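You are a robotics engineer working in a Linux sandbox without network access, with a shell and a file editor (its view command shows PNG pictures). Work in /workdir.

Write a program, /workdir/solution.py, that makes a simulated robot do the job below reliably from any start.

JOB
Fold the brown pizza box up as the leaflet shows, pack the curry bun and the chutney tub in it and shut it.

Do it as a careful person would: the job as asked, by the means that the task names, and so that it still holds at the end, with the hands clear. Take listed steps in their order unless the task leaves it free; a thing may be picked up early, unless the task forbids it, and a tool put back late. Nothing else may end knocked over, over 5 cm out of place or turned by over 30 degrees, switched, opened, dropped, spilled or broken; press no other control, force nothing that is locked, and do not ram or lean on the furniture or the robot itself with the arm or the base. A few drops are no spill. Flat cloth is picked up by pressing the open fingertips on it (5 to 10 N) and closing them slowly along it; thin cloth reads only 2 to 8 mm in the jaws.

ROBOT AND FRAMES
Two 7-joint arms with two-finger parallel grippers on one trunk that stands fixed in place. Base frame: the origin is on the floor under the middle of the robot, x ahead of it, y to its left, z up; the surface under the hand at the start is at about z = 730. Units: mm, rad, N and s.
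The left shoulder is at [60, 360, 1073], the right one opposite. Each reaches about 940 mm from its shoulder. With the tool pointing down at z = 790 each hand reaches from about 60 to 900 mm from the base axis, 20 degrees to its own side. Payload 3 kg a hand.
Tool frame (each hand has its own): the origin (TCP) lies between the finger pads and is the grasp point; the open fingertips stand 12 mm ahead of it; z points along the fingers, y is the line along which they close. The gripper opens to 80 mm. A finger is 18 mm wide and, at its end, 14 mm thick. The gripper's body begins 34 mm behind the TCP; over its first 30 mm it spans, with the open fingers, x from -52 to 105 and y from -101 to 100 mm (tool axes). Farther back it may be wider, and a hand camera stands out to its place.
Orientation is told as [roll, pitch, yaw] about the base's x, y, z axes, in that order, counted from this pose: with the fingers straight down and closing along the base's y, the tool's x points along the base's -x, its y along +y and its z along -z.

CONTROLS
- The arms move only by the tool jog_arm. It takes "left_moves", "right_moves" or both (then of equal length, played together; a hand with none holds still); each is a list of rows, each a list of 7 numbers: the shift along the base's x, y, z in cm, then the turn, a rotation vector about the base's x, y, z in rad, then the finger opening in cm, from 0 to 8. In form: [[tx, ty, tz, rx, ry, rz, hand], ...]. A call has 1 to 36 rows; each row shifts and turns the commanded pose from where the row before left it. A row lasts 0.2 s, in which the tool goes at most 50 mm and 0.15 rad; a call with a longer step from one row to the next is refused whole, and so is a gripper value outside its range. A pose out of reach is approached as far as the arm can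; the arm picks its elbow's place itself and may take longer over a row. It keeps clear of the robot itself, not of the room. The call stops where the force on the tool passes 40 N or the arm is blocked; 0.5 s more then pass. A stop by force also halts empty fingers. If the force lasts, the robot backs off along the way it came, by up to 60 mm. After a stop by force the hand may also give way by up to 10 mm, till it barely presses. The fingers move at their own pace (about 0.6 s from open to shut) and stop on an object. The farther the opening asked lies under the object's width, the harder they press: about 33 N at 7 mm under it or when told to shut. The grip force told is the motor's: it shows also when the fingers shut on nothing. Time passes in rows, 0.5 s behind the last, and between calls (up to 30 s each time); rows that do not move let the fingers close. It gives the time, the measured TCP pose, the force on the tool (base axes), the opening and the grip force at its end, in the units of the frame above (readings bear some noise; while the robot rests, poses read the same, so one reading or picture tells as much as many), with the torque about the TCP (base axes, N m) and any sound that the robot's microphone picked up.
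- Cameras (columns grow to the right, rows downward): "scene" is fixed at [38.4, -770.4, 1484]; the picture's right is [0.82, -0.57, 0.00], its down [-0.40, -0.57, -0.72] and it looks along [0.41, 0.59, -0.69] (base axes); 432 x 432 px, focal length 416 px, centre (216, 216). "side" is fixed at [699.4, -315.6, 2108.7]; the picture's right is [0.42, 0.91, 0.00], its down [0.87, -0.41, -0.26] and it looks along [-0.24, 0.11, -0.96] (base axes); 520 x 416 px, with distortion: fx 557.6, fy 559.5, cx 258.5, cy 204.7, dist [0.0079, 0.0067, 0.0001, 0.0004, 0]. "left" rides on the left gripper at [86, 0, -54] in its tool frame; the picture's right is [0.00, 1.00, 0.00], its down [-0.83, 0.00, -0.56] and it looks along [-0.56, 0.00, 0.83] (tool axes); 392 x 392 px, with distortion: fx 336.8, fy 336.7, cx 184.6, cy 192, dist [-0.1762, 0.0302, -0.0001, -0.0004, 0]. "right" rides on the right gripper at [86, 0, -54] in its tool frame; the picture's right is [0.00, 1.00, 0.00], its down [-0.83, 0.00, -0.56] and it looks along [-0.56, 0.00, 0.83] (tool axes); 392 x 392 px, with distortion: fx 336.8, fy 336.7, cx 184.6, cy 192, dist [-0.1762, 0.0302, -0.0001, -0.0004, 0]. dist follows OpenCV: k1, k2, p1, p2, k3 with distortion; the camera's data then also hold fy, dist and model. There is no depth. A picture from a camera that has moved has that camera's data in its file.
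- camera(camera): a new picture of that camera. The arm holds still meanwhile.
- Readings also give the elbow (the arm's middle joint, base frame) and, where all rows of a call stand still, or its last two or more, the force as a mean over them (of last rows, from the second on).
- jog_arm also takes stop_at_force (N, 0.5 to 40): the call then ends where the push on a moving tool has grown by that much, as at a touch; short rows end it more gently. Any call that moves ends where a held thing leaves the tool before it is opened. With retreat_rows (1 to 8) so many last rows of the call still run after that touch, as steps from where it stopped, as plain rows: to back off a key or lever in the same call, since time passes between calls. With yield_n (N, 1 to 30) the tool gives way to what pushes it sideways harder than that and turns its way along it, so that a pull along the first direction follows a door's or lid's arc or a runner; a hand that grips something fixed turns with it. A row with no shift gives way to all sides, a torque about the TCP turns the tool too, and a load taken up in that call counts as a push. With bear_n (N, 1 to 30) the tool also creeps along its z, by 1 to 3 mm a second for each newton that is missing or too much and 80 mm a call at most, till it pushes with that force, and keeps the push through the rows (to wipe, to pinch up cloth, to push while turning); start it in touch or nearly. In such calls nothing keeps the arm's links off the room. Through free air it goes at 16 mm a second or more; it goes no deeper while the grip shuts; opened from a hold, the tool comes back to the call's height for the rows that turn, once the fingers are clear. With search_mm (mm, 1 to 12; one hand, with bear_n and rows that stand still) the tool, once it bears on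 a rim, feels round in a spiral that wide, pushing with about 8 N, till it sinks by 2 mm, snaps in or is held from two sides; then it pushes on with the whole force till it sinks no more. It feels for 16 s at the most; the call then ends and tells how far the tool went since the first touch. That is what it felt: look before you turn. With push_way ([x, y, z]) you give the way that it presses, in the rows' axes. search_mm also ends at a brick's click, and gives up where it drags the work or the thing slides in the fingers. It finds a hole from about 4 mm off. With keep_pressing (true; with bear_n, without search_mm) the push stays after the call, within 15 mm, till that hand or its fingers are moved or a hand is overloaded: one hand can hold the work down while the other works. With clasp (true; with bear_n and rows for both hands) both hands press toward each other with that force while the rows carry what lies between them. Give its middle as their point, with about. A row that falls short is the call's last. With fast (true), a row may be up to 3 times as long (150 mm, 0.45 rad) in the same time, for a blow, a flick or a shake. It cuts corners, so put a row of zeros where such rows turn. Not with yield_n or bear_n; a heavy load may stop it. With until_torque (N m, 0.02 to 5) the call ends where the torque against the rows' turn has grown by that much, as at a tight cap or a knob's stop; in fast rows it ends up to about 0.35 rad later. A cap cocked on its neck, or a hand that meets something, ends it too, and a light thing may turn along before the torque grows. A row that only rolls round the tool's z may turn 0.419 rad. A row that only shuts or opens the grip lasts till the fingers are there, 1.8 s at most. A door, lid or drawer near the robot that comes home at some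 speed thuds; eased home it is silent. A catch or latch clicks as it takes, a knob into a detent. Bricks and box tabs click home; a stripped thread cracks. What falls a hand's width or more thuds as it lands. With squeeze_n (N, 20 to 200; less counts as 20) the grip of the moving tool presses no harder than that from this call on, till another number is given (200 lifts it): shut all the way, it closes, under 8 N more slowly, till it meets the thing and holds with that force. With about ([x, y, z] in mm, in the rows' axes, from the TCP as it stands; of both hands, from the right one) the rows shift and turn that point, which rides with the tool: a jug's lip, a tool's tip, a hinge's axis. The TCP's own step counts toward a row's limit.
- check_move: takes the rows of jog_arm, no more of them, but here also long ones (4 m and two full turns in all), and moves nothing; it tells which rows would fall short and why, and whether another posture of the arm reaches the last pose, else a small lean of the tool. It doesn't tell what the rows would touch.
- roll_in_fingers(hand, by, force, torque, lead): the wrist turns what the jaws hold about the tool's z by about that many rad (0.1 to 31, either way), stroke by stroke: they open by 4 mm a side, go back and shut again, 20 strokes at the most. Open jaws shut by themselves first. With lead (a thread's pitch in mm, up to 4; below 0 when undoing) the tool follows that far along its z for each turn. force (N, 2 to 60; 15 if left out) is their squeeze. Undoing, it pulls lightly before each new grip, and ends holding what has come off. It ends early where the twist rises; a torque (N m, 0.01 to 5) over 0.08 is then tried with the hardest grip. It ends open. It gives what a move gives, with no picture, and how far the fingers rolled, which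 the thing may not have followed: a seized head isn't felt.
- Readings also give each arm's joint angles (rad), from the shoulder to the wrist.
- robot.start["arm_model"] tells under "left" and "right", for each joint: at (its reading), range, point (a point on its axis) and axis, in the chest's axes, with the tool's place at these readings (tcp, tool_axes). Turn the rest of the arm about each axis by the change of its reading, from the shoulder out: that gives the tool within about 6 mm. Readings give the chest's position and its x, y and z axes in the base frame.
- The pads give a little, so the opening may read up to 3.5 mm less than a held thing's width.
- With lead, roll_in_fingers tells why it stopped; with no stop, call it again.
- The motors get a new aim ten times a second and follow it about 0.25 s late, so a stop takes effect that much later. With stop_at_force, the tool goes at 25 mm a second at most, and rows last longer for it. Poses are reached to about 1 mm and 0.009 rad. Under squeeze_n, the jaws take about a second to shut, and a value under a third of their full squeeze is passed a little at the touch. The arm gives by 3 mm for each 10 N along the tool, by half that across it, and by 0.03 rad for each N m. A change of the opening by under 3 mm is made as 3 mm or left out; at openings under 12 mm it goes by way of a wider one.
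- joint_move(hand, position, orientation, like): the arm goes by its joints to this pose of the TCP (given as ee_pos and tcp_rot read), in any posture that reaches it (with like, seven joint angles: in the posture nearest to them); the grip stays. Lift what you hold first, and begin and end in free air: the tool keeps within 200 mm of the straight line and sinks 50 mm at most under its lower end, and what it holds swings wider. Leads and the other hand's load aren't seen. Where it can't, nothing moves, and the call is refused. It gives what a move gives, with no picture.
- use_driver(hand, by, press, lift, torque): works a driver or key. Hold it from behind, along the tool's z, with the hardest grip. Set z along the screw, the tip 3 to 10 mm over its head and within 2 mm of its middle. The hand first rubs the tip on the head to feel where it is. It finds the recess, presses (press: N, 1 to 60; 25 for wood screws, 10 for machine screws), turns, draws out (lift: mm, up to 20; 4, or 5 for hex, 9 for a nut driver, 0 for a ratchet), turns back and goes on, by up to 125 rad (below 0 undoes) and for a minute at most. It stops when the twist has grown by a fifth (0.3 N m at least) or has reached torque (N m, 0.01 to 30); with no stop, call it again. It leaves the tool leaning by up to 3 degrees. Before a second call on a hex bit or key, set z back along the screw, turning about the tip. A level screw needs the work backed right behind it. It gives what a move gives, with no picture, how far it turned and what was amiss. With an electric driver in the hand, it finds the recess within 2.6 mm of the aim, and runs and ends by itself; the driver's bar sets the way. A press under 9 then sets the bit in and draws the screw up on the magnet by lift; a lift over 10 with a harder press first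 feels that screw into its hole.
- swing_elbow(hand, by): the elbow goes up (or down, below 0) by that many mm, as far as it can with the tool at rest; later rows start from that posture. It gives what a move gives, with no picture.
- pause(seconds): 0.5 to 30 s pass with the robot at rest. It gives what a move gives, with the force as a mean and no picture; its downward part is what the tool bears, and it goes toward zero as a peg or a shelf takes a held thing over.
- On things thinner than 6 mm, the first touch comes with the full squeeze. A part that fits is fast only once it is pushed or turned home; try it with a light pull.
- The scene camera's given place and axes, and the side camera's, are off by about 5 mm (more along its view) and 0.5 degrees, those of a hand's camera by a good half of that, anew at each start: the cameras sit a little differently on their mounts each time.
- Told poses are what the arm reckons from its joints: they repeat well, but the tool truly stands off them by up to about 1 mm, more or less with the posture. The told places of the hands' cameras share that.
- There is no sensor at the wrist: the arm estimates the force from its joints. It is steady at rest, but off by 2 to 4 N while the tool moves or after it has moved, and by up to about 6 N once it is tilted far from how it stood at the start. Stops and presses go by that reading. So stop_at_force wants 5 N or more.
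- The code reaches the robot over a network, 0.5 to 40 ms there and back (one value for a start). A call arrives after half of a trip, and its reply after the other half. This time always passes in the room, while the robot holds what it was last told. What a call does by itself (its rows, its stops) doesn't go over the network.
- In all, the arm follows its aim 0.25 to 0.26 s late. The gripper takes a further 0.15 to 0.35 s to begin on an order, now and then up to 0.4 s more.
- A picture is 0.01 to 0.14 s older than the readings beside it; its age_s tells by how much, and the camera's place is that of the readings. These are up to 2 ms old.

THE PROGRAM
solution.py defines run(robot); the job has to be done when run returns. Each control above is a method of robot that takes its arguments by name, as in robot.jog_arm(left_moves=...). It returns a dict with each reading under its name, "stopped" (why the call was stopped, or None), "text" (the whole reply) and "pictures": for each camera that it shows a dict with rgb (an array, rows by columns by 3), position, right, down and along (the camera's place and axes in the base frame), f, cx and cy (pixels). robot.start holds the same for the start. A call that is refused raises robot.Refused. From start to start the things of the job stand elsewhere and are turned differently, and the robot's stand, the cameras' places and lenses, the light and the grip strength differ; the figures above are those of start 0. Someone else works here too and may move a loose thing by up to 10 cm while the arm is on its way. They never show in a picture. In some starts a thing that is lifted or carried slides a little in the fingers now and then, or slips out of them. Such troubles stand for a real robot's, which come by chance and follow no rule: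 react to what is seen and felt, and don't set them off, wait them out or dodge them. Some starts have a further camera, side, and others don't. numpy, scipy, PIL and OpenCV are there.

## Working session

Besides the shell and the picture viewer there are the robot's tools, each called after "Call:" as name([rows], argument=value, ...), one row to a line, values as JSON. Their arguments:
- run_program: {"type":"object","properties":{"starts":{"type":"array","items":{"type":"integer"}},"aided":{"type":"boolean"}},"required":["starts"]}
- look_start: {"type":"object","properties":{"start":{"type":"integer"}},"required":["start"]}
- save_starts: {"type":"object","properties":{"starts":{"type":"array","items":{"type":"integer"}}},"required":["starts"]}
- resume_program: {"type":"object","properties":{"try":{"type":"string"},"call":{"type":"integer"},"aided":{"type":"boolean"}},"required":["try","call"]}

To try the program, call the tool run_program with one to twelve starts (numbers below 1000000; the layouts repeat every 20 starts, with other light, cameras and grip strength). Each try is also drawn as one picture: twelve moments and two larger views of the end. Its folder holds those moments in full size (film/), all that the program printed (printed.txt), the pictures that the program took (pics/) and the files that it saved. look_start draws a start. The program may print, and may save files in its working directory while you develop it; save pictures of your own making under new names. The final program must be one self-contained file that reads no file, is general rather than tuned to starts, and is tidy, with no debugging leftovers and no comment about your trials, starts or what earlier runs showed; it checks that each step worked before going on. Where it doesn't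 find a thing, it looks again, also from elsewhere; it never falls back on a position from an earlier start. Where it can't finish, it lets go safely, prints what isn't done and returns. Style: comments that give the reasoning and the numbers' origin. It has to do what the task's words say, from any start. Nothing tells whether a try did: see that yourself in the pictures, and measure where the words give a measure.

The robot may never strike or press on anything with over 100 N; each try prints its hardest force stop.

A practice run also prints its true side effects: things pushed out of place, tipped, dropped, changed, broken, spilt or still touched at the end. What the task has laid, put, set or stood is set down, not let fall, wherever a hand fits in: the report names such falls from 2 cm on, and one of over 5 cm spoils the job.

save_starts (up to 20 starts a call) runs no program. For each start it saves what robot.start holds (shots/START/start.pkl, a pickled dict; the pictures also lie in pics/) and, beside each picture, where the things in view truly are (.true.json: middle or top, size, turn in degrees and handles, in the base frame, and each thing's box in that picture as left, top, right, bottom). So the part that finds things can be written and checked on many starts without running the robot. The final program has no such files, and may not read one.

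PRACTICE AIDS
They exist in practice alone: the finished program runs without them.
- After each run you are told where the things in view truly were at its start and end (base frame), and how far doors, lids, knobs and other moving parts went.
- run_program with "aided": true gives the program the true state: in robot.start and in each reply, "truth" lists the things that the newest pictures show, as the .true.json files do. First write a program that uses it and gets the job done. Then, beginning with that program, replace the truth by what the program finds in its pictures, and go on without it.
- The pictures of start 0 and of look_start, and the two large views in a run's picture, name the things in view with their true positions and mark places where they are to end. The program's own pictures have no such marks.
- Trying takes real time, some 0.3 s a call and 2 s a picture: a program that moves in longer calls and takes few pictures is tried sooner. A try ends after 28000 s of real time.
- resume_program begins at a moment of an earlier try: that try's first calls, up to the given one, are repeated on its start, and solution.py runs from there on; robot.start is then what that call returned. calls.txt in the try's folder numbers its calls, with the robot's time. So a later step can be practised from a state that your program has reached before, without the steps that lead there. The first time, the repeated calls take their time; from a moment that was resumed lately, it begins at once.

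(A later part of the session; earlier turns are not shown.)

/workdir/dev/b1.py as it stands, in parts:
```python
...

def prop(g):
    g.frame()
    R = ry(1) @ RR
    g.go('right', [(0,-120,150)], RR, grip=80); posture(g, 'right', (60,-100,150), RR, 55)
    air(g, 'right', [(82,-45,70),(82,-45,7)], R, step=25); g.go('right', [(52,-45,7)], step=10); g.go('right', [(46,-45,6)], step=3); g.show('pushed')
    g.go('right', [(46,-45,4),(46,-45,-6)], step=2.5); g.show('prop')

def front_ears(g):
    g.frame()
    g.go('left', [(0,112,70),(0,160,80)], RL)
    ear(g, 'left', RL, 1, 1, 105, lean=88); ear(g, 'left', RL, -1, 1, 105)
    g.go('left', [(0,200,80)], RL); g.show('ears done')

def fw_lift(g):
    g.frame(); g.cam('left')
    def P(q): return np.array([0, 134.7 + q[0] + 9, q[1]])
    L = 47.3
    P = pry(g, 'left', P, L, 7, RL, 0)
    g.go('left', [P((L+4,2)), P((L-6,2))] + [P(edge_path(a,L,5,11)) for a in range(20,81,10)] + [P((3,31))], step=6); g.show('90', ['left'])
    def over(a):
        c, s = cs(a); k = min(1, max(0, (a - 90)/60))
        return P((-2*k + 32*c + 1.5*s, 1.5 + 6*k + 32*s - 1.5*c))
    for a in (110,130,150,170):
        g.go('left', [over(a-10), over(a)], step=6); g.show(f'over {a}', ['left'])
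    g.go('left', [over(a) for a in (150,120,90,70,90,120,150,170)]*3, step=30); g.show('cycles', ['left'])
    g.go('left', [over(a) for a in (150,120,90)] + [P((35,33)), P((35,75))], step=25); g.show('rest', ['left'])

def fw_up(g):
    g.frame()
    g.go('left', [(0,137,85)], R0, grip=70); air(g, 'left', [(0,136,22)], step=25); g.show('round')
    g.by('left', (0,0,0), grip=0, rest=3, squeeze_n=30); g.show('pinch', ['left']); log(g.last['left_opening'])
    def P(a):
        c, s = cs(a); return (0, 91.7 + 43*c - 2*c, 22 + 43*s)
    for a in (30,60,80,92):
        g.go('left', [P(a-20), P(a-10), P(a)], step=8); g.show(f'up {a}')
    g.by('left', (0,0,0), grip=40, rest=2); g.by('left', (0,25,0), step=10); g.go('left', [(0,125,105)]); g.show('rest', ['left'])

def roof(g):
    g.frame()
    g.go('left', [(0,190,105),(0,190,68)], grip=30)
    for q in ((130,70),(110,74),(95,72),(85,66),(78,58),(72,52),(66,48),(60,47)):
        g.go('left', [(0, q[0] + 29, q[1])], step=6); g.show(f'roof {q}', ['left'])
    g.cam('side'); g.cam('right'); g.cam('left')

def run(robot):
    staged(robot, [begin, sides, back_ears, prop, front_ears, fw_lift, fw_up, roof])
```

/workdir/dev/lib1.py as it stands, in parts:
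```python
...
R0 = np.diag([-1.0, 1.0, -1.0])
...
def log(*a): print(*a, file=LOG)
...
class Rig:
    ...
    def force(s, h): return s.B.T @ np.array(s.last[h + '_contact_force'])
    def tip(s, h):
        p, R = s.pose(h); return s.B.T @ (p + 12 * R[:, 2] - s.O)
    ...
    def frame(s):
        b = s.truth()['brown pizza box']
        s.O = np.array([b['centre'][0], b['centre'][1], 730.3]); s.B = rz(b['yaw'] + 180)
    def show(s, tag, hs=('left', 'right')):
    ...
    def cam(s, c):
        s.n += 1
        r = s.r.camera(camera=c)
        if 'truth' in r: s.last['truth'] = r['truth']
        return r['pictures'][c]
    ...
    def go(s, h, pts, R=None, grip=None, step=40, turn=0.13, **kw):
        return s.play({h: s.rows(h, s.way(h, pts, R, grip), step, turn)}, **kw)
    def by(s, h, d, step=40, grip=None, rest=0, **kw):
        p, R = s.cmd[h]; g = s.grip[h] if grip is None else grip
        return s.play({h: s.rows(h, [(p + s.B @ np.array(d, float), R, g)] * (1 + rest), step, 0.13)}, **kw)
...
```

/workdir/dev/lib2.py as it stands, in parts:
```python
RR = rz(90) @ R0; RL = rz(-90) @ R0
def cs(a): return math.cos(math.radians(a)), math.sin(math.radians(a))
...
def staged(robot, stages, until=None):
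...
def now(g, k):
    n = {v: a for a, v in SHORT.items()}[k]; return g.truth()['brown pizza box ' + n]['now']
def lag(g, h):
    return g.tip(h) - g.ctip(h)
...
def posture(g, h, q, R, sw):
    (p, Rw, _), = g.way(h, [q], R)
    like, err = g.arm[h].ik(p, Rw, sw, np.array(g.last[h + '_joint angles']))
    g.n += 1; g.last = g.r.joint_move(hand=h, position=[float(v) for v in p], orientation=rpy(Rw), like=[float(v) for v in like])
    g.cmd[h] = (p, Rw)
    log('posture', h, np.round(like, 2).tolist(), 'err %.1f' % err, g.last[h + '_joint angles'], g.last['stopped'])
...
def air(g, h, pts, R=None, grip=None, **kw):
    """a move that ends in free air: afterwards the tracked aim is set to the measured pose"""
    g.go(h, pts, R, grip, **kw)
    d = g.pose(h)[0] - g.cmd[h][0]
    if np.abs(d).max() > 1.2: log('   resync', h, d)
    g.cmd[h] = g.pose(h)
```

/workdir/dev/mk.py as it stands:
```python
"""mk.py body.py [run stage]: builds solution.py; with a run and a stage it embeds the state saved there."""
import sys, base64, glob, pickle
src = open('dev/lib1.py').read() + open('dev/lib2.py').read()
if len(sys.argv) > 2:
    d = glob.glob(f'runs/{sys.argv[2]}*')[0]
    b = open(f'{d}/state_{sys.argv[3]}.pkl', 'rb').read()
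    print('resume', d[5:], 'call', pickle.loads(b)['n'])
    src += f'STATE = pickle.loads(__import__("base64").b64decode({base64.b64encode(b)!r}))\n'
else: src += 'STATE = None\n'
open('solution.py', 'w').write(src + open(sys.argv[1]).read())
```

Call:
resume_program(try="020_start4", call=51, aided=true)

```text
start 4: the program ran to its end; ended at 177 s after 38 calls; force stops 0; side effects: bun box is still touched; bun box inner is still touched; bun box left side is still touched; picture: runs/024_start4/film.png
truly, at the start (base frame, mm): brown pizza box middle [441.0, -192.0, 731.0], turned 177.0 degrees; curry bun middle [603.0, 105.0, 757.0], turned 141.0 degrees; brown pizza box inside top [441.0, -194.0, 733.0], turned 177.0 degrees; chutney tub middle [672.0, 191.0, 756.0], turned 141.0 degrees; serving board middle [628.0, 136.0, 736.0], turned 141.0 degrees; pizza box leaflet middle [787.0, -308.0, 863.0], turned -98.0 degrees; brown pizza box left back ear middle [543.0, -310.0, 731.0], turned to 0.0 degrees (shut 90.0, open 0.0); brown pizza box left lid wing middle [528.0, -421.0, 731.0], turned to 0.0 degrees (shut 90.0, open 0.0); brown pizza box back wall middle [435.0, -305.0, 731.0], turned to -0.0 degrees (shut 90.0, open 0.0); brown pizza box lid middle [430.0, -413.0, 731.0], turned to 0.0 degrees (shut 90.0, open 0.0); brown pizza box left side middle [549.0, -198.0, 731.0], turned to 0.0 degrees (shut 90.0, open 0.0); brown pizza box inner wall middle [449.0, -30.0, 731.0], turned to 0.0 degrees (shut 90.0, open 0.0); brown pizza box left front ear middle [554.0, -82.0, 731.0], turned to -0.0 degrees (shut 90.0, open 0.0); brown pizza box wall top middle [448.0, -54.0, 731.0], turned to -0.0 degrees (shut 90.0, open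 0.0); teal t-shirt middle [571.0, 490.0, 752.0], its own corners (two of the hem, then the upper outer ends) [[521.0, 467.0, 733.0], [576.0, 496.0, 732.0], [604.0, 428.0, 731.0], [528.0, 605.0, 731.0]], the middle of its top edge [617.0, 525.0, 732.0], 22% lying open; brown pizza box lid flap middle [424.0, -517.0, 731.0], turned to 0.0 degrees (shut 90.0, open 0.0)
truly, at the end (base frame, mm): brown pizza box middle [440.0, -198.0, 731.0], turned 176.0 degrees; curry bun middle [603.0, 105.0, 757.0], turned 141.0 degrees; brown pizza box inside top [439.0, -200.0, 733.0], turned 176.0 degrees; chutney tub middle [672.0, 191.0, 756.0], turned 141.0 degrees; brown pizza box inner wall middle [445.0, -125.0, 782.0], turned to 82.7 degrees (shut 90.0, open 0.0); brown pizza box wall top middle [446.0, -103.0, 778.0], turned to 10.0 degrees (shut 90.0, open 0.0); brown pizza box front wall middle [446.0, -105.0, 753.0], turned to 85.0 degrees (shut 90.0, open 0.0); brown pizza box left side middle [531.0, -204.0, 752.0], turned to 75.9 degrees (shut 90.0, open 0.0); brown pizza box left back ear middle [502.0, -296.0, 758.0], turned to 78.1 degrees (shut 90.0, open 0.0); brown pizza box right front ear middle [374.0, -118.0, 759.0], turned to 119.7 degrees (shut 90.0, open 0.0); brown pizza box back wall middle [432.0, -311.0, 731.0], turned to 0.1 degrees (shut 90.0, open 0.0); brown pizza box right back ear middle [362.0, -287.0, 759.0], turned to 75.6 degrees (shut 90.0, open 0.0); brown pizza box right side middle [346.0, -192.0, 752.0], turned to 71.2 degrees (shut 90.0, open 0.0); brown pizza box lid middle [425.0, -419.0, 732.0], turned to -0.1 degrees (shut 90.0, open 0.0); brown pizza box left lid wing middle [523.0, -428.0, 732.0], turned to -0.0 degrees (shut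 90.0, open 0.0); brown pizza box right lid wing middle [326.0, -415.0, 732.0], turned to -0.0 degrees (shut 90.0, open 0.0)
truly, parts that move: brown pizza box left back ear turns from 90 (shut) to 0 (open) degrees: 0 at the start, 0 to 78.3 on the way, 78.1 at the end; brown pizza box left lid wing turns from 90 (shut) to 0 (open) degrees: 0 at the start, 0 to 0 on the way, -0 at the end; brown pizza box back wall turns from 90 (shut) to 0 (open) degrees: -0 at the start, -0 to 0.8 on the way, 0.1 at the end; brown pizza box lid turns from 90 (shut) to 0 (open) degrees: 0 at the start, -0.2 to 0 on the way, -0.1 at the end; brown pizza box left side turns from 90 (shut) to 0 (open) degrees: 0 at the start, 0 to 87.8 on the way, 75.9 at the end; brown pizza box inner wall turns from 90 (shut) to 0 (open) degrees: 0 at the start, 0 to 151.7 on the way, 82.7 at the end; brown pizza box left front ear turns from 90 (shut) to 0 (open) degrees: -0 at the start, -0 to 94.7 on the way, 94.7 at the end; brown pizza box wall top turns from 90 (shut) to 0 (open) degrees: -0 at the start, -0 to 19.2 on the way, 10 at the end
```

```bash
cd /workdir && ./lg | sed 's/Lbe=.. Rbe=..//; s/box\[[^]]*\] 177.0//'; ./pv 3 520
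```

```text
/workdir/runs/024_start4
[55] bite -0.1: L[  0.6 190.6   0.2] F[-5.6 18.2 12.4]  Ls=88 Rs=67 Lfe=50 Rfe=53 
[56] lift: L[  0.2 170.1  31.5] F[-0.2  0.3 -1.1]  Ls=88 Rs=67 Lfe=50 Rfe=53  wt=1 iw=1
[57] rest f 1.2 lag 0.6:  Ls=88 Rs=67 Lfe=50 Rfe=53  wt=1 iw=1
[58] bite -0.1: L[  0.1 189.5   0.1] F[-5.4 18.8 11. ]  Ls=88 Rs=67 Lfe=50 Rfe=53  wt=1 iw=1
[59] lift: L[  0.5 172.7  33.1] F[-1.2 10.2  6.3]  Ls=88 Rs=67 Lfe=50 Rfe=53  wt=19 iw=34
[60] rest f 12.1 lag 4.0:  Ls=87 Rs=67 Lfe=50 Rfe=53  wt=5 iw=12
[61] 90: L[  0.1 148.   31.8] F[0.7 4.2 1.1]  Ls=87 Rs=67 Lfe=50 Rfe=53  fw=1 wt=17 iw=74
[62] over 110: L[  0.2 135.5  34.1] F[-1.2  4.1  1.2]  Ls=87 Rs=67 Lfe=50 Rfe=58  fw=6 wt=18 iw=94
[63] over 130: L[  0.1 123.8  31.9] F[-0.5  2.6  1.6]  Ls=87 Rs=67 Lfe=69 Rfe=70  fw=2 wt=17 iw=115
[64] over 150: L[  0.2 115.6  25.3] F[-0.5  2.6  0.6]  Ls=87 Rs=66 Lfe=78 Rfe=78  fw=4 wt=17 iw=131
[65] over 170: L[  0.2 111.3  15.1] F[0.9 2.2 1.9]  Ls=87 Rs=66 Lfe=81 Rfe=72  fw=1 wt=16 iw=149
[66] cycles: L[  0.  111.3  14.7] F[-1.5  2.   1. ]  Ls=87 Rs=52 Lfe=81 Rfe=57  fw=1 wt=14 iw=152
[67] rest: L[ -0.3 178.9  75.8] F[-1.  -0.7 -0.2]  Ls=87 Rs=44 Lfe=74 Rfe=60  wt=10 iw=133
-- saved fw_lift 67
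   resync left [-1.3 -0.5  0.1]
[69] round: L[ -1.3 135.4  22.1] F[-0.9 -0.2 -0.4] R[ 47.2 -44.3   1.7] F[ 0.9 -6.6 20.7]  Ls=87 Rs=44 Lfe=73 Rfe=60  wt=10 iw=132
[70] pinch: L[ -0.1 140.4  21.7] F[-1.7  9.7  1.3]  Ls=87 Rs=53 Lfe=50 Rfe=53  wt=5 iw=88
2.9
[71] up 30: L[ -0.7 134.3  40. ] F[-4.8 13.7 -3.8] R[ 48.5 -45.1   1.8] F[ 4.5 -8.7 21.3] box[-0.9 -1.1  2.7] 177/1 Ls=79 Rs=53 Lfe=52 Rfe=53  fw=18 wt=10 iw=68 bw=1
[72] up 60: L[ -0.3 116.5  59.7] F[-6.3  9.7  3.4] R[ 48.9 -45.4   1.5] F[ 5.6 -7.6 19. ] box[-1.7 -5.1  0.7] 176/0 Ls=76 Rs=53 Lfe=75 Rfe=61  fw=49 wt=6 iw=38
[73] up 80: L[ -0.4 101.8  68. ] F[-7.8  9.5 12. ] R[ 48.9 -45.4   1.5] F[ 5.6 -7.4 18.9] box[-1.7 -5.1  0.7] 176/0 Ls=76 Rs=53 Lfe=83 Rfe=76  fw=69 wt=5 iw=19
[74] up 92: L[-0.9 91.2 70.7] F[-7.4  6.8 14.3] R[ 48.9 -45.4   1.5] F[ 5.6 -7.4 18.9] box[-1.7 -5.1  0.7] 176/0 Ls=76 Rs=53 Lfe=87 Rfe=85  fw=82 wt=5 iw=5
[77] rest: L[  0.9 125.4 105.1] F[-0.4 -0.5 -0.4] box[-2.7 -5.2  0.7] 176/0 Ls=76 Rs=53 Lfe=69 Rfe=53  fw=38 wt=7 iw=47
-- saved fw_up 77
[79] roof (130, 70): L[  0.2 159.5  70.1] F[-1.1  1.3 -0.2] box[-0.1  1.   0.7] 176/0 Ls=76 Rs=53 Lfe=69 Rfe=53  fw=38 wt=7 iw=50
[80] roof (110, 74): L[  1.2 139.3  74.3] F[-1.1  1.7  0.2] box[-0.1  1.   0.7] 176/0 Ls=76 Rs=53 Lfe=75 Rfe=63  fw=49 wt=7 iw=59
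[81] roof (95, 72): L[  0.9 124.6  72.5] F[-0.6  1.5  0.4] box[-0.1  1.   0.7] 176/0 Ls=76 Rs=54 Lfe=78 Rfe=76  fw=56 wt=8 iw=67
[82] roof (85, 66): L[  1.1 114.7  66.5] F[0.1 0.6 1.2] box[-0.1  1.   0.7] 176/0 Ls=76 Rs=61 Lfe=80 Rfe=83  fw=60 wt=9 iw=78
[83] roof (78, 58): L[  1.2 106.1  61.1] F[-1.9  1.7  6.3] box[-0.1  1.   0.7] 176/0 Ls=76 Rs=66 Lfe=82 Rfe=89  fw=66 wt=10 iw=84
[84] roof (72, 52): L[ 1.3 98.  58. ] F[-1.7 -0.8 11.8] box[-0.1  1.   0.7] 176/0 Ls=76 Rs=67 Lfe=84 Rfe=101  fw=73 wt=10 iw=83
[85] roof (66, 48): L[ 1.2 91.4 55.1] F[-1.8 -1.  11.8] box[-0.1  1.   0.7] 176/0 Ls=76 Rs=69 Lfe=88 Rfe=112  fw=80 wt=10 iw=83
[86] roof (60, 47): L[ 1.1 87.2 53.2] F[-2.1 -1.5 10.9] box[-0.1  1.   0.7] 176/0 Ls=76 Rs=71 Lfe=95 Rfe=120  fw=85 wt=10 iw=83
-- saved roof 89
['116_side.png', '117_right.png', '118_left.png']
```

```bash
cd /workdir && python3 - <<'EOF'
s=open('/workdir/dev/b1.py').read()
i=s.index('def prop('); j=s.index('def front_ears(')
s=s[:i]+'''def pinch_side(g, sg, v, depth):
    air(g, 'right', [(sg*90,v,75),(sg*90,v,9)], RR, grip=80, step=25)
    g.go('right', [(sg*90,v,2)], step=2.5); z = g.tip('right')[2]
    g.go('right', [(sg*86.4,v,z+0.6)], step=2.5)
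    g.by('right', (0,0,0), grip=0, rest=4, squeeze_n=35); g.show('pinched %.1f' % g.last['right_opening'])
    if depth: g.by('right', (0,0,-depth), step=2); g.show('pressed', ['right'])

def prop(g):
    g.frame()
    g.go('right', [(0,-120,150)], RR, grip=80); posture(g, 'right', (80,-80,150), RR, 55)
    pinch_side(g, 1, -45, 7)

'''+s[j:]
i=s.index('def fw_lift(')
s=s[:i]+'''def fw_lift(g):
    g.frame(); g.cam('left'); h = 'left'
    def P(q): return np.array([62, 91.7 + q[0] + 9, q[1]])
    L = 93.3
    air(g, h, [P((L+7,8))], RL, grip=0, step=30); g.go(h, [P((L+6,-2))], step=2.5)
    for k in range(4):
        g.go(h, [P((L+6,0.8)), P((L-3,0.8)), P((L-3,-2.5)), P((L-6,-2.5))], step=3); g.show('bite')
        def arc(a):
            c, s = cs(a); r = L - 6.5 - a/12 - k*0.5
            return P((r*c, r*s - 2))
        g.go(h, [arc(a) for a in (3,6,10,14,18,22,27,32)], step=8); g.show('lift', [h])
        f = np.linalg.norm(g.force(h)); l = np.linalg.norm(lag(g, h)); log('f %.1f lag %.1f' % (f, l))
        if now(g,'wt') + now(g,'fw') > 20: break
        g.go(h, [P((L+6,45)), P((L+6,6))], step=15)
    for aa in ((38,44),(50,57),(64,72),(80,88),(96,104)):
        g.go(h, [arc(a) for a in aa], step=10); g.show(f'arc {aa[-1]}', [h])
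    g.go(h, [arc(90), P((70,75)), P((95,90))], step=20); g.show('rest')

def fw_up(g):
    g.frame()
    g.go('left', [(0,215,100)], R0, grip=30); air(g, 'left', [(0,215,52)])
    for q in ((140,55),(120,66),(100,74),(85,76),(74,71),(66,64),(61,57),(58,52)):
        g.go('left', [(0, q[0] + 29, q[1])], step=8); g.show(f'roof {q}', ['left'])

def side2(g):
    g.frame()
    g.by('right', (0,0,6), step=3); g.by('right', (0,0,0), grip=80, rest=2); g.go('right', [(90,-45,75)]); g.show('let go')
    pinch_side(g, -1, -45, 0)
    g.go('left', [(0, 55 + 29, 45)], step=4); g.show('roof down')
    g.cam('side'); g.cam('right'); g.cam('left')

def run(robot):
    staged(robot, [begin, sides, back_ears, prop, front_ears, fw_lift, fw_up, side2])
'''
open('/workdir/dev/b1.py','w').write(s)
EOF
cat > lg <<'EOF'
#!/bin/bash
d=$(ls -d /workdir/runs/* | tail -1); echo $d; sed -E "s/ box\[[ 0.-]{0,2}[01]\.[0-9]? +-?[01]\.[0-9]? +0.7\] 17[67].0//; ${1:-}" $d/log.txt; grep -A12 Traceback $d/printed.txt
EOF
python3 dev/mk.py dev/b1.py 020 back_ears
```

```text
resume 020_start4 call 37
```

Call:
resume_program(try="020_start4", call=37, aided=true)

```text
start 4: the program ran to its end; ended at 180 s after 50 calls; force stops 3, the hardest at 52 N; side effects: none; picture: runs/025_start4/film.png
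truly, at the start (base frame, mm): brown pizza box middle [441.0, -192.0, 731.0], turned 177.0 degrees; curry bun middle [603.0, 105.0, 757.0], turned 141.0 degrees; brown pizza box inside top [441.0, -194.0, 733.0], turned 177.0 degrees; chutney tub middle [672.0, 191.0, 756.0], turned 141.0 degrees; serving board middle [628.0, 136.0, 736.0], turned 141.0 degrees; pizza box leaflet middle [787.0, -308.0, 863.0], turned -98.0 degrees; brown pizza box left back ear middle [543.0, -310.0, 731.0], turned to 0.0 degrees (shut 90.0, open 0.0); brown pizza box left lid wing middle [528.0, -421.0, 731.0], turned to 0.0 degrees (shut 90.0, open 0.0); brown pizza box back wall middle [435.0, -305.0, 731.0], turned to -0.0 degrees (shut 90.0, open 0.0); brown pizza box lid middle [430.0, -413.0, 731.0], turned to 0.0 degrees (shut 90.0, open 0.0); brown pizza box left side middle [549.0, -198.0, 731.0], turned to 0.0 degrees (shut 90.0, open 0.0); brown pizza box inner wall middle [449.0, -30.0, 731.0], turned to 0.0 degrees (shut 90.0, open 0.0); brown pizza box left front ear middle [554.0, -82.0, 731.0], turned to -0.0 degrees (shut 90.0, open 0.0); brown pizza box wall top middle [448.0, -54.0, 731.0], turned to -0.0 degrees (shut 90.0, open 0.0); teal t-shirt middle [571.0, 490.0, 752.0], its own corners (two of the hem, then the upper outer ends) [[521.0, 467.0, 733.0], [576.0, 496.0, 732.0], [604.0, 428.0, 731.0], [528.0, 605.0, 731.0]], the middle of its top edge [617.0, 525.0, 732.0], 22% lying open; brown pizza box lid flap middle [424.0, -517.0, 731.0], turned to 0.0 degrees (shut 90.0, open 0.0)
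truly, at the end (base frame, mm): brown pizza box middle [444.0, -192.0, 731.0], turned 177.0 degrees; curry bun middle [603.0, 105.0, 757.0], turned 141.0 degrees; brown pizza box inside top [444.0, -194.0, 733.0], turned 177.0 degrees; chutney tub middle [672.0, 191.0, 756.0], turned 141.0 degrees; brown pizza box right back ear middle [366.0, -283.0, 760.0], turned to 75.8 degrees (shut 90.0, open 0.0); brown pizza box right front ear middle [375.0, -84.0, 760.0], turned to 54.0 degrees (shut 90.0, open 0.0); brown pizza box front wall middle [450.0, -79.0, 732.0], turned to 0.1 degrees (shut 90.0, open 0.0); brown pizza box right side middle [349.0, -187.0, 751.0], turned to 66.8 degrees (shut 90.0, open 0.0); brown pizza box wall top middle [451.0, -54.0, 733.0], turned to 16.0 degrees (shut 90.0, open 0.0); brown pizza box inner wall middle [452.0, -31.0, 739.0], turned to -1.4 degrees (shut 90.0, open 0.0); brown pizza box back wall middle [438.0, -305.0, 732.0], turned to 0.1 degrees (shut 90.0, open 0.0); brown pizza box left front ear middle [525.0, -91.0, 760.0], turned to 52.0 degrees (shut 90.0, open 0.0); brown pizza box left back ear middle [513.0, -289.0, 761.0], turned to 78.3 degrees (shut 90.0, open 0.0); brown pizza box left side middle [540.0, -197.0, 751.0], turned to 65.5 degrees (shut 90.0, open 0.0); brown pizza box lid middle [433.0, -413.0, 732.0], turned to -0.1 degrees (shut 90.0, open 0.0); brown pizza box right lid wing middle [334.0, -411.0, 732.0], turned to 0.0 degrees (shut 90.0, open 0.0)
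truly, parts that move: brown pizza box left back ear turns from 90 (shut) to 0 (open) degrees: 0 at the start, 0 to 150.2 on the way, 78.3 at the end; brown pizza box left lid wing turns from 90 (shut) to 0 (open) degrees: 0 at the start, 0 to 0 on the way, 0 at the end; brown pizza box back wall turns from 90 (shut) to 0 (open) degrees: -0 at the start, -0.2 to 0.3 on the way, 0.1 at the end; brown pizza box lid turns from 90 (shut) to 0 (open) degrees: 0 at the start, -0.3 to 0.1 on the way, -0.1 at the end; brown pizza box left side turns from 90 (shut) to 0 (open) degrees: 0 at the start, 0 to 90.1 on the way, 65.5 at the end; brown pizza box inner wall turns from 90 (shut) to 0 (open) degrees: 0 at the start, -1.4 to 14.7 on the way, -1.4 at the end; brown pizza box left front ear turns from 90 (shut) to 0 (open) degrees: -0 at the start, -0 to 52.2 on the way, 52 at the end; brown pizza box wall top turns from 90 (shut) to 0 (open) degrees: -0 at the start, -0 to 34.8 on the way, 16 at the end
```

```bash
cd /workdir && ./lg 's/Lbe=.. Rbe=..//'; ./pv 3 520
```

```text
/workdir/runs/025_start4
posture right [1.81, -0.96, -1.64, 2.41, -1.18, 1.09, -0.56] err 0.0 [1.817, -0.922, -1.649, 2.412, -1.15, 1.058, -0.571] None
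[43] pinched 2.6: L[  0.9 111.4   2.6] F[-1.6  1.2 15.9] R[ 86.7 -44.9   5.7] F[0.8 0.1 2.9] Ls=90 Rs=62 
[44] pressed: R[ 86.8 -44.9   5.7] F[-3.2 -3.5 21.6] Ls=90 Rs=62 
-- saved prop 44
[47] ear 105: L[49.3 91.9 24.8] F[-0.9  2.3 -1.6] Ls=90 Rs=62 
[48] ear rest: L[ 81.8 132.6  64.8] F[ 0.2  0.2 -1.3] Ls=90 Rs=62 
[50] ear 105: L[-59.6  92.   31.7] F[-1.4  1.  -1.1] Ls=90 Rs=78 Rfe=110 
[51] ear rest: L[-91.6 132.7  69.6] F[-1.4  0.2 -0.9] Ls=90 Rs=67 Rfe=54 
[52] ears done: L[ -0.8 199.6  78.9] F[-1.6 -0.5 -0.9] R[ 86.7 -44.3   5.4] F[-2.9 -1.9 21.7] Ls=90 Rs=67 Rfe=54 
-- saved front_ears 52
[56] bite: L[ 63.  193.7   0.1] F[-5.4 16.5  9.6] R[ 87.  -44.8   5.3] F[-1.3 -3.  20.7] Ls=90 Rs=67 Lfe=52 Rfe=54 
[57] lift: L[ 62.3 171.3  42.7] F[-0.7 -0.2 -1.8] Ls=90 Rs=67 Lfe=52 Rfe=54  fw=1 wt=1 iw=1
f 1.9 lag 0.9
[59] bite: L[ 62.4 192.7   0. ] F[-6.2 15.6 10.9] R[ 87.7 -45.9   5.4] F[-0.2 -4.3 20.3] Ls=90 Rs=67 Lfe=52 Rfe=54  wt=1 iw=1
[60] lift: L[ 62.5 172.8  41.9] F[0.  3.5 0. ] Ls=89 Rs=67 Lfe=52 Rfe=54  fw=5 wt=35 iw=15
f 3.5 lag 1.4
[61] arc 44: L[ 61.9 159.9  55.6] F[-1.   0.1 -1.1] Ls=90 Rs=67 Lfe=52 Rfe=54  wt=16 iw=-1
[62] arc 57: L[ 61.6 144.4  66.8] F[-0.8  0.1 -0.6] Ls=90 Rs=67 Lfe=52 Rfe=54  wt=16 iw=-1
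[63] arc 72: L[ 61.7 125.1  74.6] F[ 0.7 -0.1 -0.7] Ls=90 Rs=67 Lfe=52 Rfe=54  wt=16 iw=-1
[64] arc 88: L[ 61.3 102.6  76.9] F[-1.1 -0.1 -1.1] Ls=90 Rs=67 Lfe=52 Rfe=54  wt=16 iw=-1
[65] arc 104: L[60.8 81.3 73. ] F[-0.8  0.6 -1.4] Ls=90 Rs=67 Lfe=52 Rfe=54  wt=16 iw=-1
[66] rest: L[ 61.2 194.6  89.9] F[-0.9  0.1 -1.5] R[ 87.7 -46.    5. ] F[-0.5 -4.4 20.1] Ls=90 Rs=67 Lfe=52 Rfe=54  wt=16 iw=-1
-- saved fw_lift 66
[69] roof (140, 55): L[ -0.1 168.3  55.2] F[-0.3  1.2 -1.5] Ls=90 Rs=67 Lfe=52 Rfe=54  wt=16 iw=-1
[70] roof (120, 66): L[ -0.9 149.3  66.3] F[-0.2 -0.4 -1.3] Ls=90 Rs=67 Lfe=52 Rfe=54  wt=16 iw=-1
[71] roof (100, 74): L[ -0.7 128.9  74.1] F[-1.2  0.4 -0.4] Ls=90 Rs=67 Lfe=52 Rfe=54  wt=16 iw=-1
[72] roof (85, 76): L[ -0.6 114.   76.2] F[-1.7  1.2 -1.6] Ls=90 Rs=67 Lfe=52 Rfe=54  wt=16 iw=-1
[73] roof (74, 71): L[ -0.3 102.9  71.5] F[-0.9  0.6 -0.2] Ls=90 Rs=67 Lfe=52 Rfe=54  wt=16 iw=-1
[74] roof (66, 64): L[-0.4 95.1 64.4] F[-0.7  0.3 -0.4] Ls=90 Rs=67 Lfe=52 Rfe=54  wt=16 iw=-1
[75] roof (61, 57): L[-0.4 90.3 57.1] F[-0.4 -0.1  0.7] Ls=90 Rs=67 Lfe=52 Rfe=54  wt=16 iw=-1
[76] roof (58, 52): L[-0.3 87.1 52.1] F[-0.   0.1 -0.2] Ls=90 Rs=67 Lfe=52 Rfe=54  wt=16 iw=-1
-- saved fw_up 76
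[79] let go: L[ 0.1 87.  52. ] F[ 0.3 -0.3 -0.8] R[ 90.3 -45.1  75.4] F[-0.5 -0.6 -0.8] Ls=66 Rs=67 Lfe=52 Rfe=54  wt=16 iw=-1
!! stop stopped in row 6 (left hand): the force on the tool passed its limit at 52 N (the readings
!! stop stopped in row 23 (right hand): the force on the tool passed its limit at 40 N (the readin
!! stop stopped in row 21 (right hand): the force on the tool passed its limit at 42 N (the readin
[83] pinched 0.0: L[-50.   80.   37.5] F[-1.4  0.  -0.5] R[-64.6 -50.8  46.8] F[-0.2 -0.8 -0.2] Ls=66 Rs=67 Lfe=52 Rfe=54  wt=16 iw=-1
[84] roof down: L[-19.2  77.2  42.6] F[-39.3  -0.6  -4.1] R[-52.  -50.5  49.5] F[37.7  1.   2.6] Ls=66 Rs=67 Lfe=52 Rfe=54  wt=16 iw=-1
-- saved side2 87
['113_side.png', '114_right.png', '115_left.png']
```

```bash
cd /workdir; ls; ls dev runs | head -80; cat dev/lib1.py
```

```text
dev
lg
pics
pv
runs
shots
solution.py
start0
tmp
dev:
b0.py
b1.py
e1.py
e2.py
e3.py
e4.py
lib0.py
lib1.py
lib2.py
mk.py
vis.py

runs:
002_start0
003_start0
004_start4
005_start4
006_start4
007_start4
008_start4
009_start4
010_start4
011_start4
012_start4
013_start4
014_start4
015_start4
016_start4
017_start4
018_start4
019_start4
020_start4
021_start4
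022_start4
023_start4
024_start4
025_start4
import numpy as np, cv2, math, pickle
from scipy.spatial.transform import Rotation as Rot
R0 = np.diag([-1.0, 1.0, -1.0])
def rotv(v): return Rot.from_rotvec(np.asarray(v, float)).as_matrix()
def rz(d): return rotv([0, 0, math.radians(d)])
def rx(d): return rotv([math.radians(d), 0, 0])
def ry(d): return rotv([0, math.radians(d), 0])
def unit(v):
    v = np.asarray(v, float); return v / np.linalg.norm(v)
def tool_R(rpy): return Rot.from_euler('xyz', rpy).as_matrix() @ R0
LOG = open('log.txt', 'w', buffering=1)
def log(*a): print(*a, file=LOG)
np.set_printoptions(precision=1, suppress=True, linewidth=200)
SHORT = {'left side':'Ls','right side':'Rs','left front ear':'Lfe','right front ear':'Rfe','left back ear':'Lbe','right back ear':'Rbe','front wall':'fw','wall top':'wt','inner wall':'iw','back wall':'bw','lid':'lid','left lid wing':'Lw','right lid wing':'Rw','lid flap':'fl'}
class Rig:
    def __init__(s, robot):
        s.r = robot; s.last = robot.start; s.n = 0
        s.cmd = {}; s.grip = {}
        for h in ('left', 'right'):
            s.cmd[h] = s.pose(h); s.grip[h] = min(80, robot.start[h + '_opening'])
        s.O = np.zeros(3); s.B = np.eye(3)
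        if 'arm_model' in robot.start: s.arm = {h: Arm(robot.start, h) for h in ('left', 'right')}
    def pose(s, h):
        return np.array(s.last[h + '_ee_pos'], float), tool_R(s.last[h + '_tcp_rot'])
    def force(s, h): return s.B.T @ np.array(s.last[h + '_contact_force'])
    def tip(s, h):
        p, R = s.pose(h); return s.B.T @ (p + 12 * R[:, 2] - s.O)
    def truth(s):
        return {t['name']: t for t in s.last.get('truth', [])}
    def frame(s):
        b = s.truth()['brown pizza box']
        s.O = np.array([b['centre'][0], b['centre'][1], 730.3]); s.B = rz(b['yaw'] + 180)
    def show(s, tag, hs=('left', 'right')):
        T = s.truth(); out = f'[{s.n}] {tag}:'
        for h in hs: out += f' {h[0].upper()}{s.tip(h)} F{s.force(h)}'
        b = T.get('brown pizza box')
        if b: out += f" box{s.B.T @ (np.array(b['centre']) - s.O)} {b['yaw']:.0f}/{b['tilt']}"
        out += ' ' + ' '.join(f"{v}={T['brown pizza box ' + k]['now']:.0f}" for k, v in SHORT.items() if 'brown pizza box ' + k in T and abs(T['brown pizza box ' + k]['now']) > 0.6)
        if s.last['stopped']: out += ' STOP ' + s.last['stopped'][:70]
        for k in s.last:
            if 'sound' in k or 'heard' in k or 'short' in k: out += f' {k}={s.last[k]}'
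        log(out)
    def cam(s, c):
        s.n += 1
        r = s.r.camera(camera=c)
        if 'truth' in r: s.last['truth'] = r['truth']
        return r['pictures'][c]
    def rows(s, h, way, step, turn):
        p0, Ra = s.cmd[h]; out = []
        for p, R, g in way:
            rv = Rot.from_matrix(R @ Ra.T).as_rotvec()
            n = int(max(1, math.ceil(np.linalg.norm(p - p0) / step), math.ceil(np.linalg.norm(rv) / turn)))
            out += [[float(v) for v in list((p - p0) / n / 10) + list(rv / n) + [g / 10]]] * n
            p0, Ra = p, R
        return out
    def play(s, rows, **kw):
        n = max(len(r) for r in rows.values())
        for h in rows: rows[h] = rows[h] + [[0.0] * 6 + [rows[h][-1][6]]] * (n - len(rows[h]))
        for i in range(0, n, 36):
            s.n += 1
            s.last = s.r.jog_arm(**{h + '_moves': r[i:i + 36] for h, r in rows.items()}, **kw)
            for h, r in rows.items():
                p, R = s.cmd[h]
                for row in r[i:i + 36]:
                    p = p + 10 * np.array(row[:3]); R = rotv(row[3:6]) @ R; s.grip[h] = row[6] * 10
                s.cmd[h] = (p, R)
                short = [k for k in s.last if k.startswith(h) and 'out of reach' in k]
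                if short: log('!! short', h, s.last[short[0]][:150])
                if s.last['stopped'] or short: s.cmd[h] = s.pose(h)
            if s.last['stopped']:
                for h in s.cmd: s.cmd[h] = s.pose(h)
                if 'stop_at_force' not in kw: log('!! stop', s.last['stopped'][:90])
                break
        return s.last
    def way(s, h, pts, R=None, grip=None):
        """pts: fingertip middles in the box frame; R in the box frame."""
        g = s.grip[h] if grip is None else grip
        out = []
        for q in pts:
            Rq = R
            if len(q) == 2: q, Rq = q
            Rw = s.cmd[h][1] if Rq is None else s.B @ Rq
            out.append((s.O + s.B @ np.array(q, float) - 12 * Rw[:, 2], Rw, g))
        return out
    def go(s, h, pts, R=None, grip=None, step=40, turn=0.13, **kw):
        return s.play({h: s.rows(h, s.way(h, pts, R, grip), step, turn)}, **kw)
    def by(s, h, d, step=40, grip=None, rest=0, **kw):
        p, R = s.cmd[h]; g = s.grip[h] if grip is None else grip
        return s.play({h: s.rows(h, [(p + s.B @ np.array(d, float), R, g)] * (1 + rest), step, 0.13)}, **kw)
    def ctip(s, h):
        p, R = s.cmd[h]; return s.B.T @ (p + 12 * R[:, 2] - s.O)
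```

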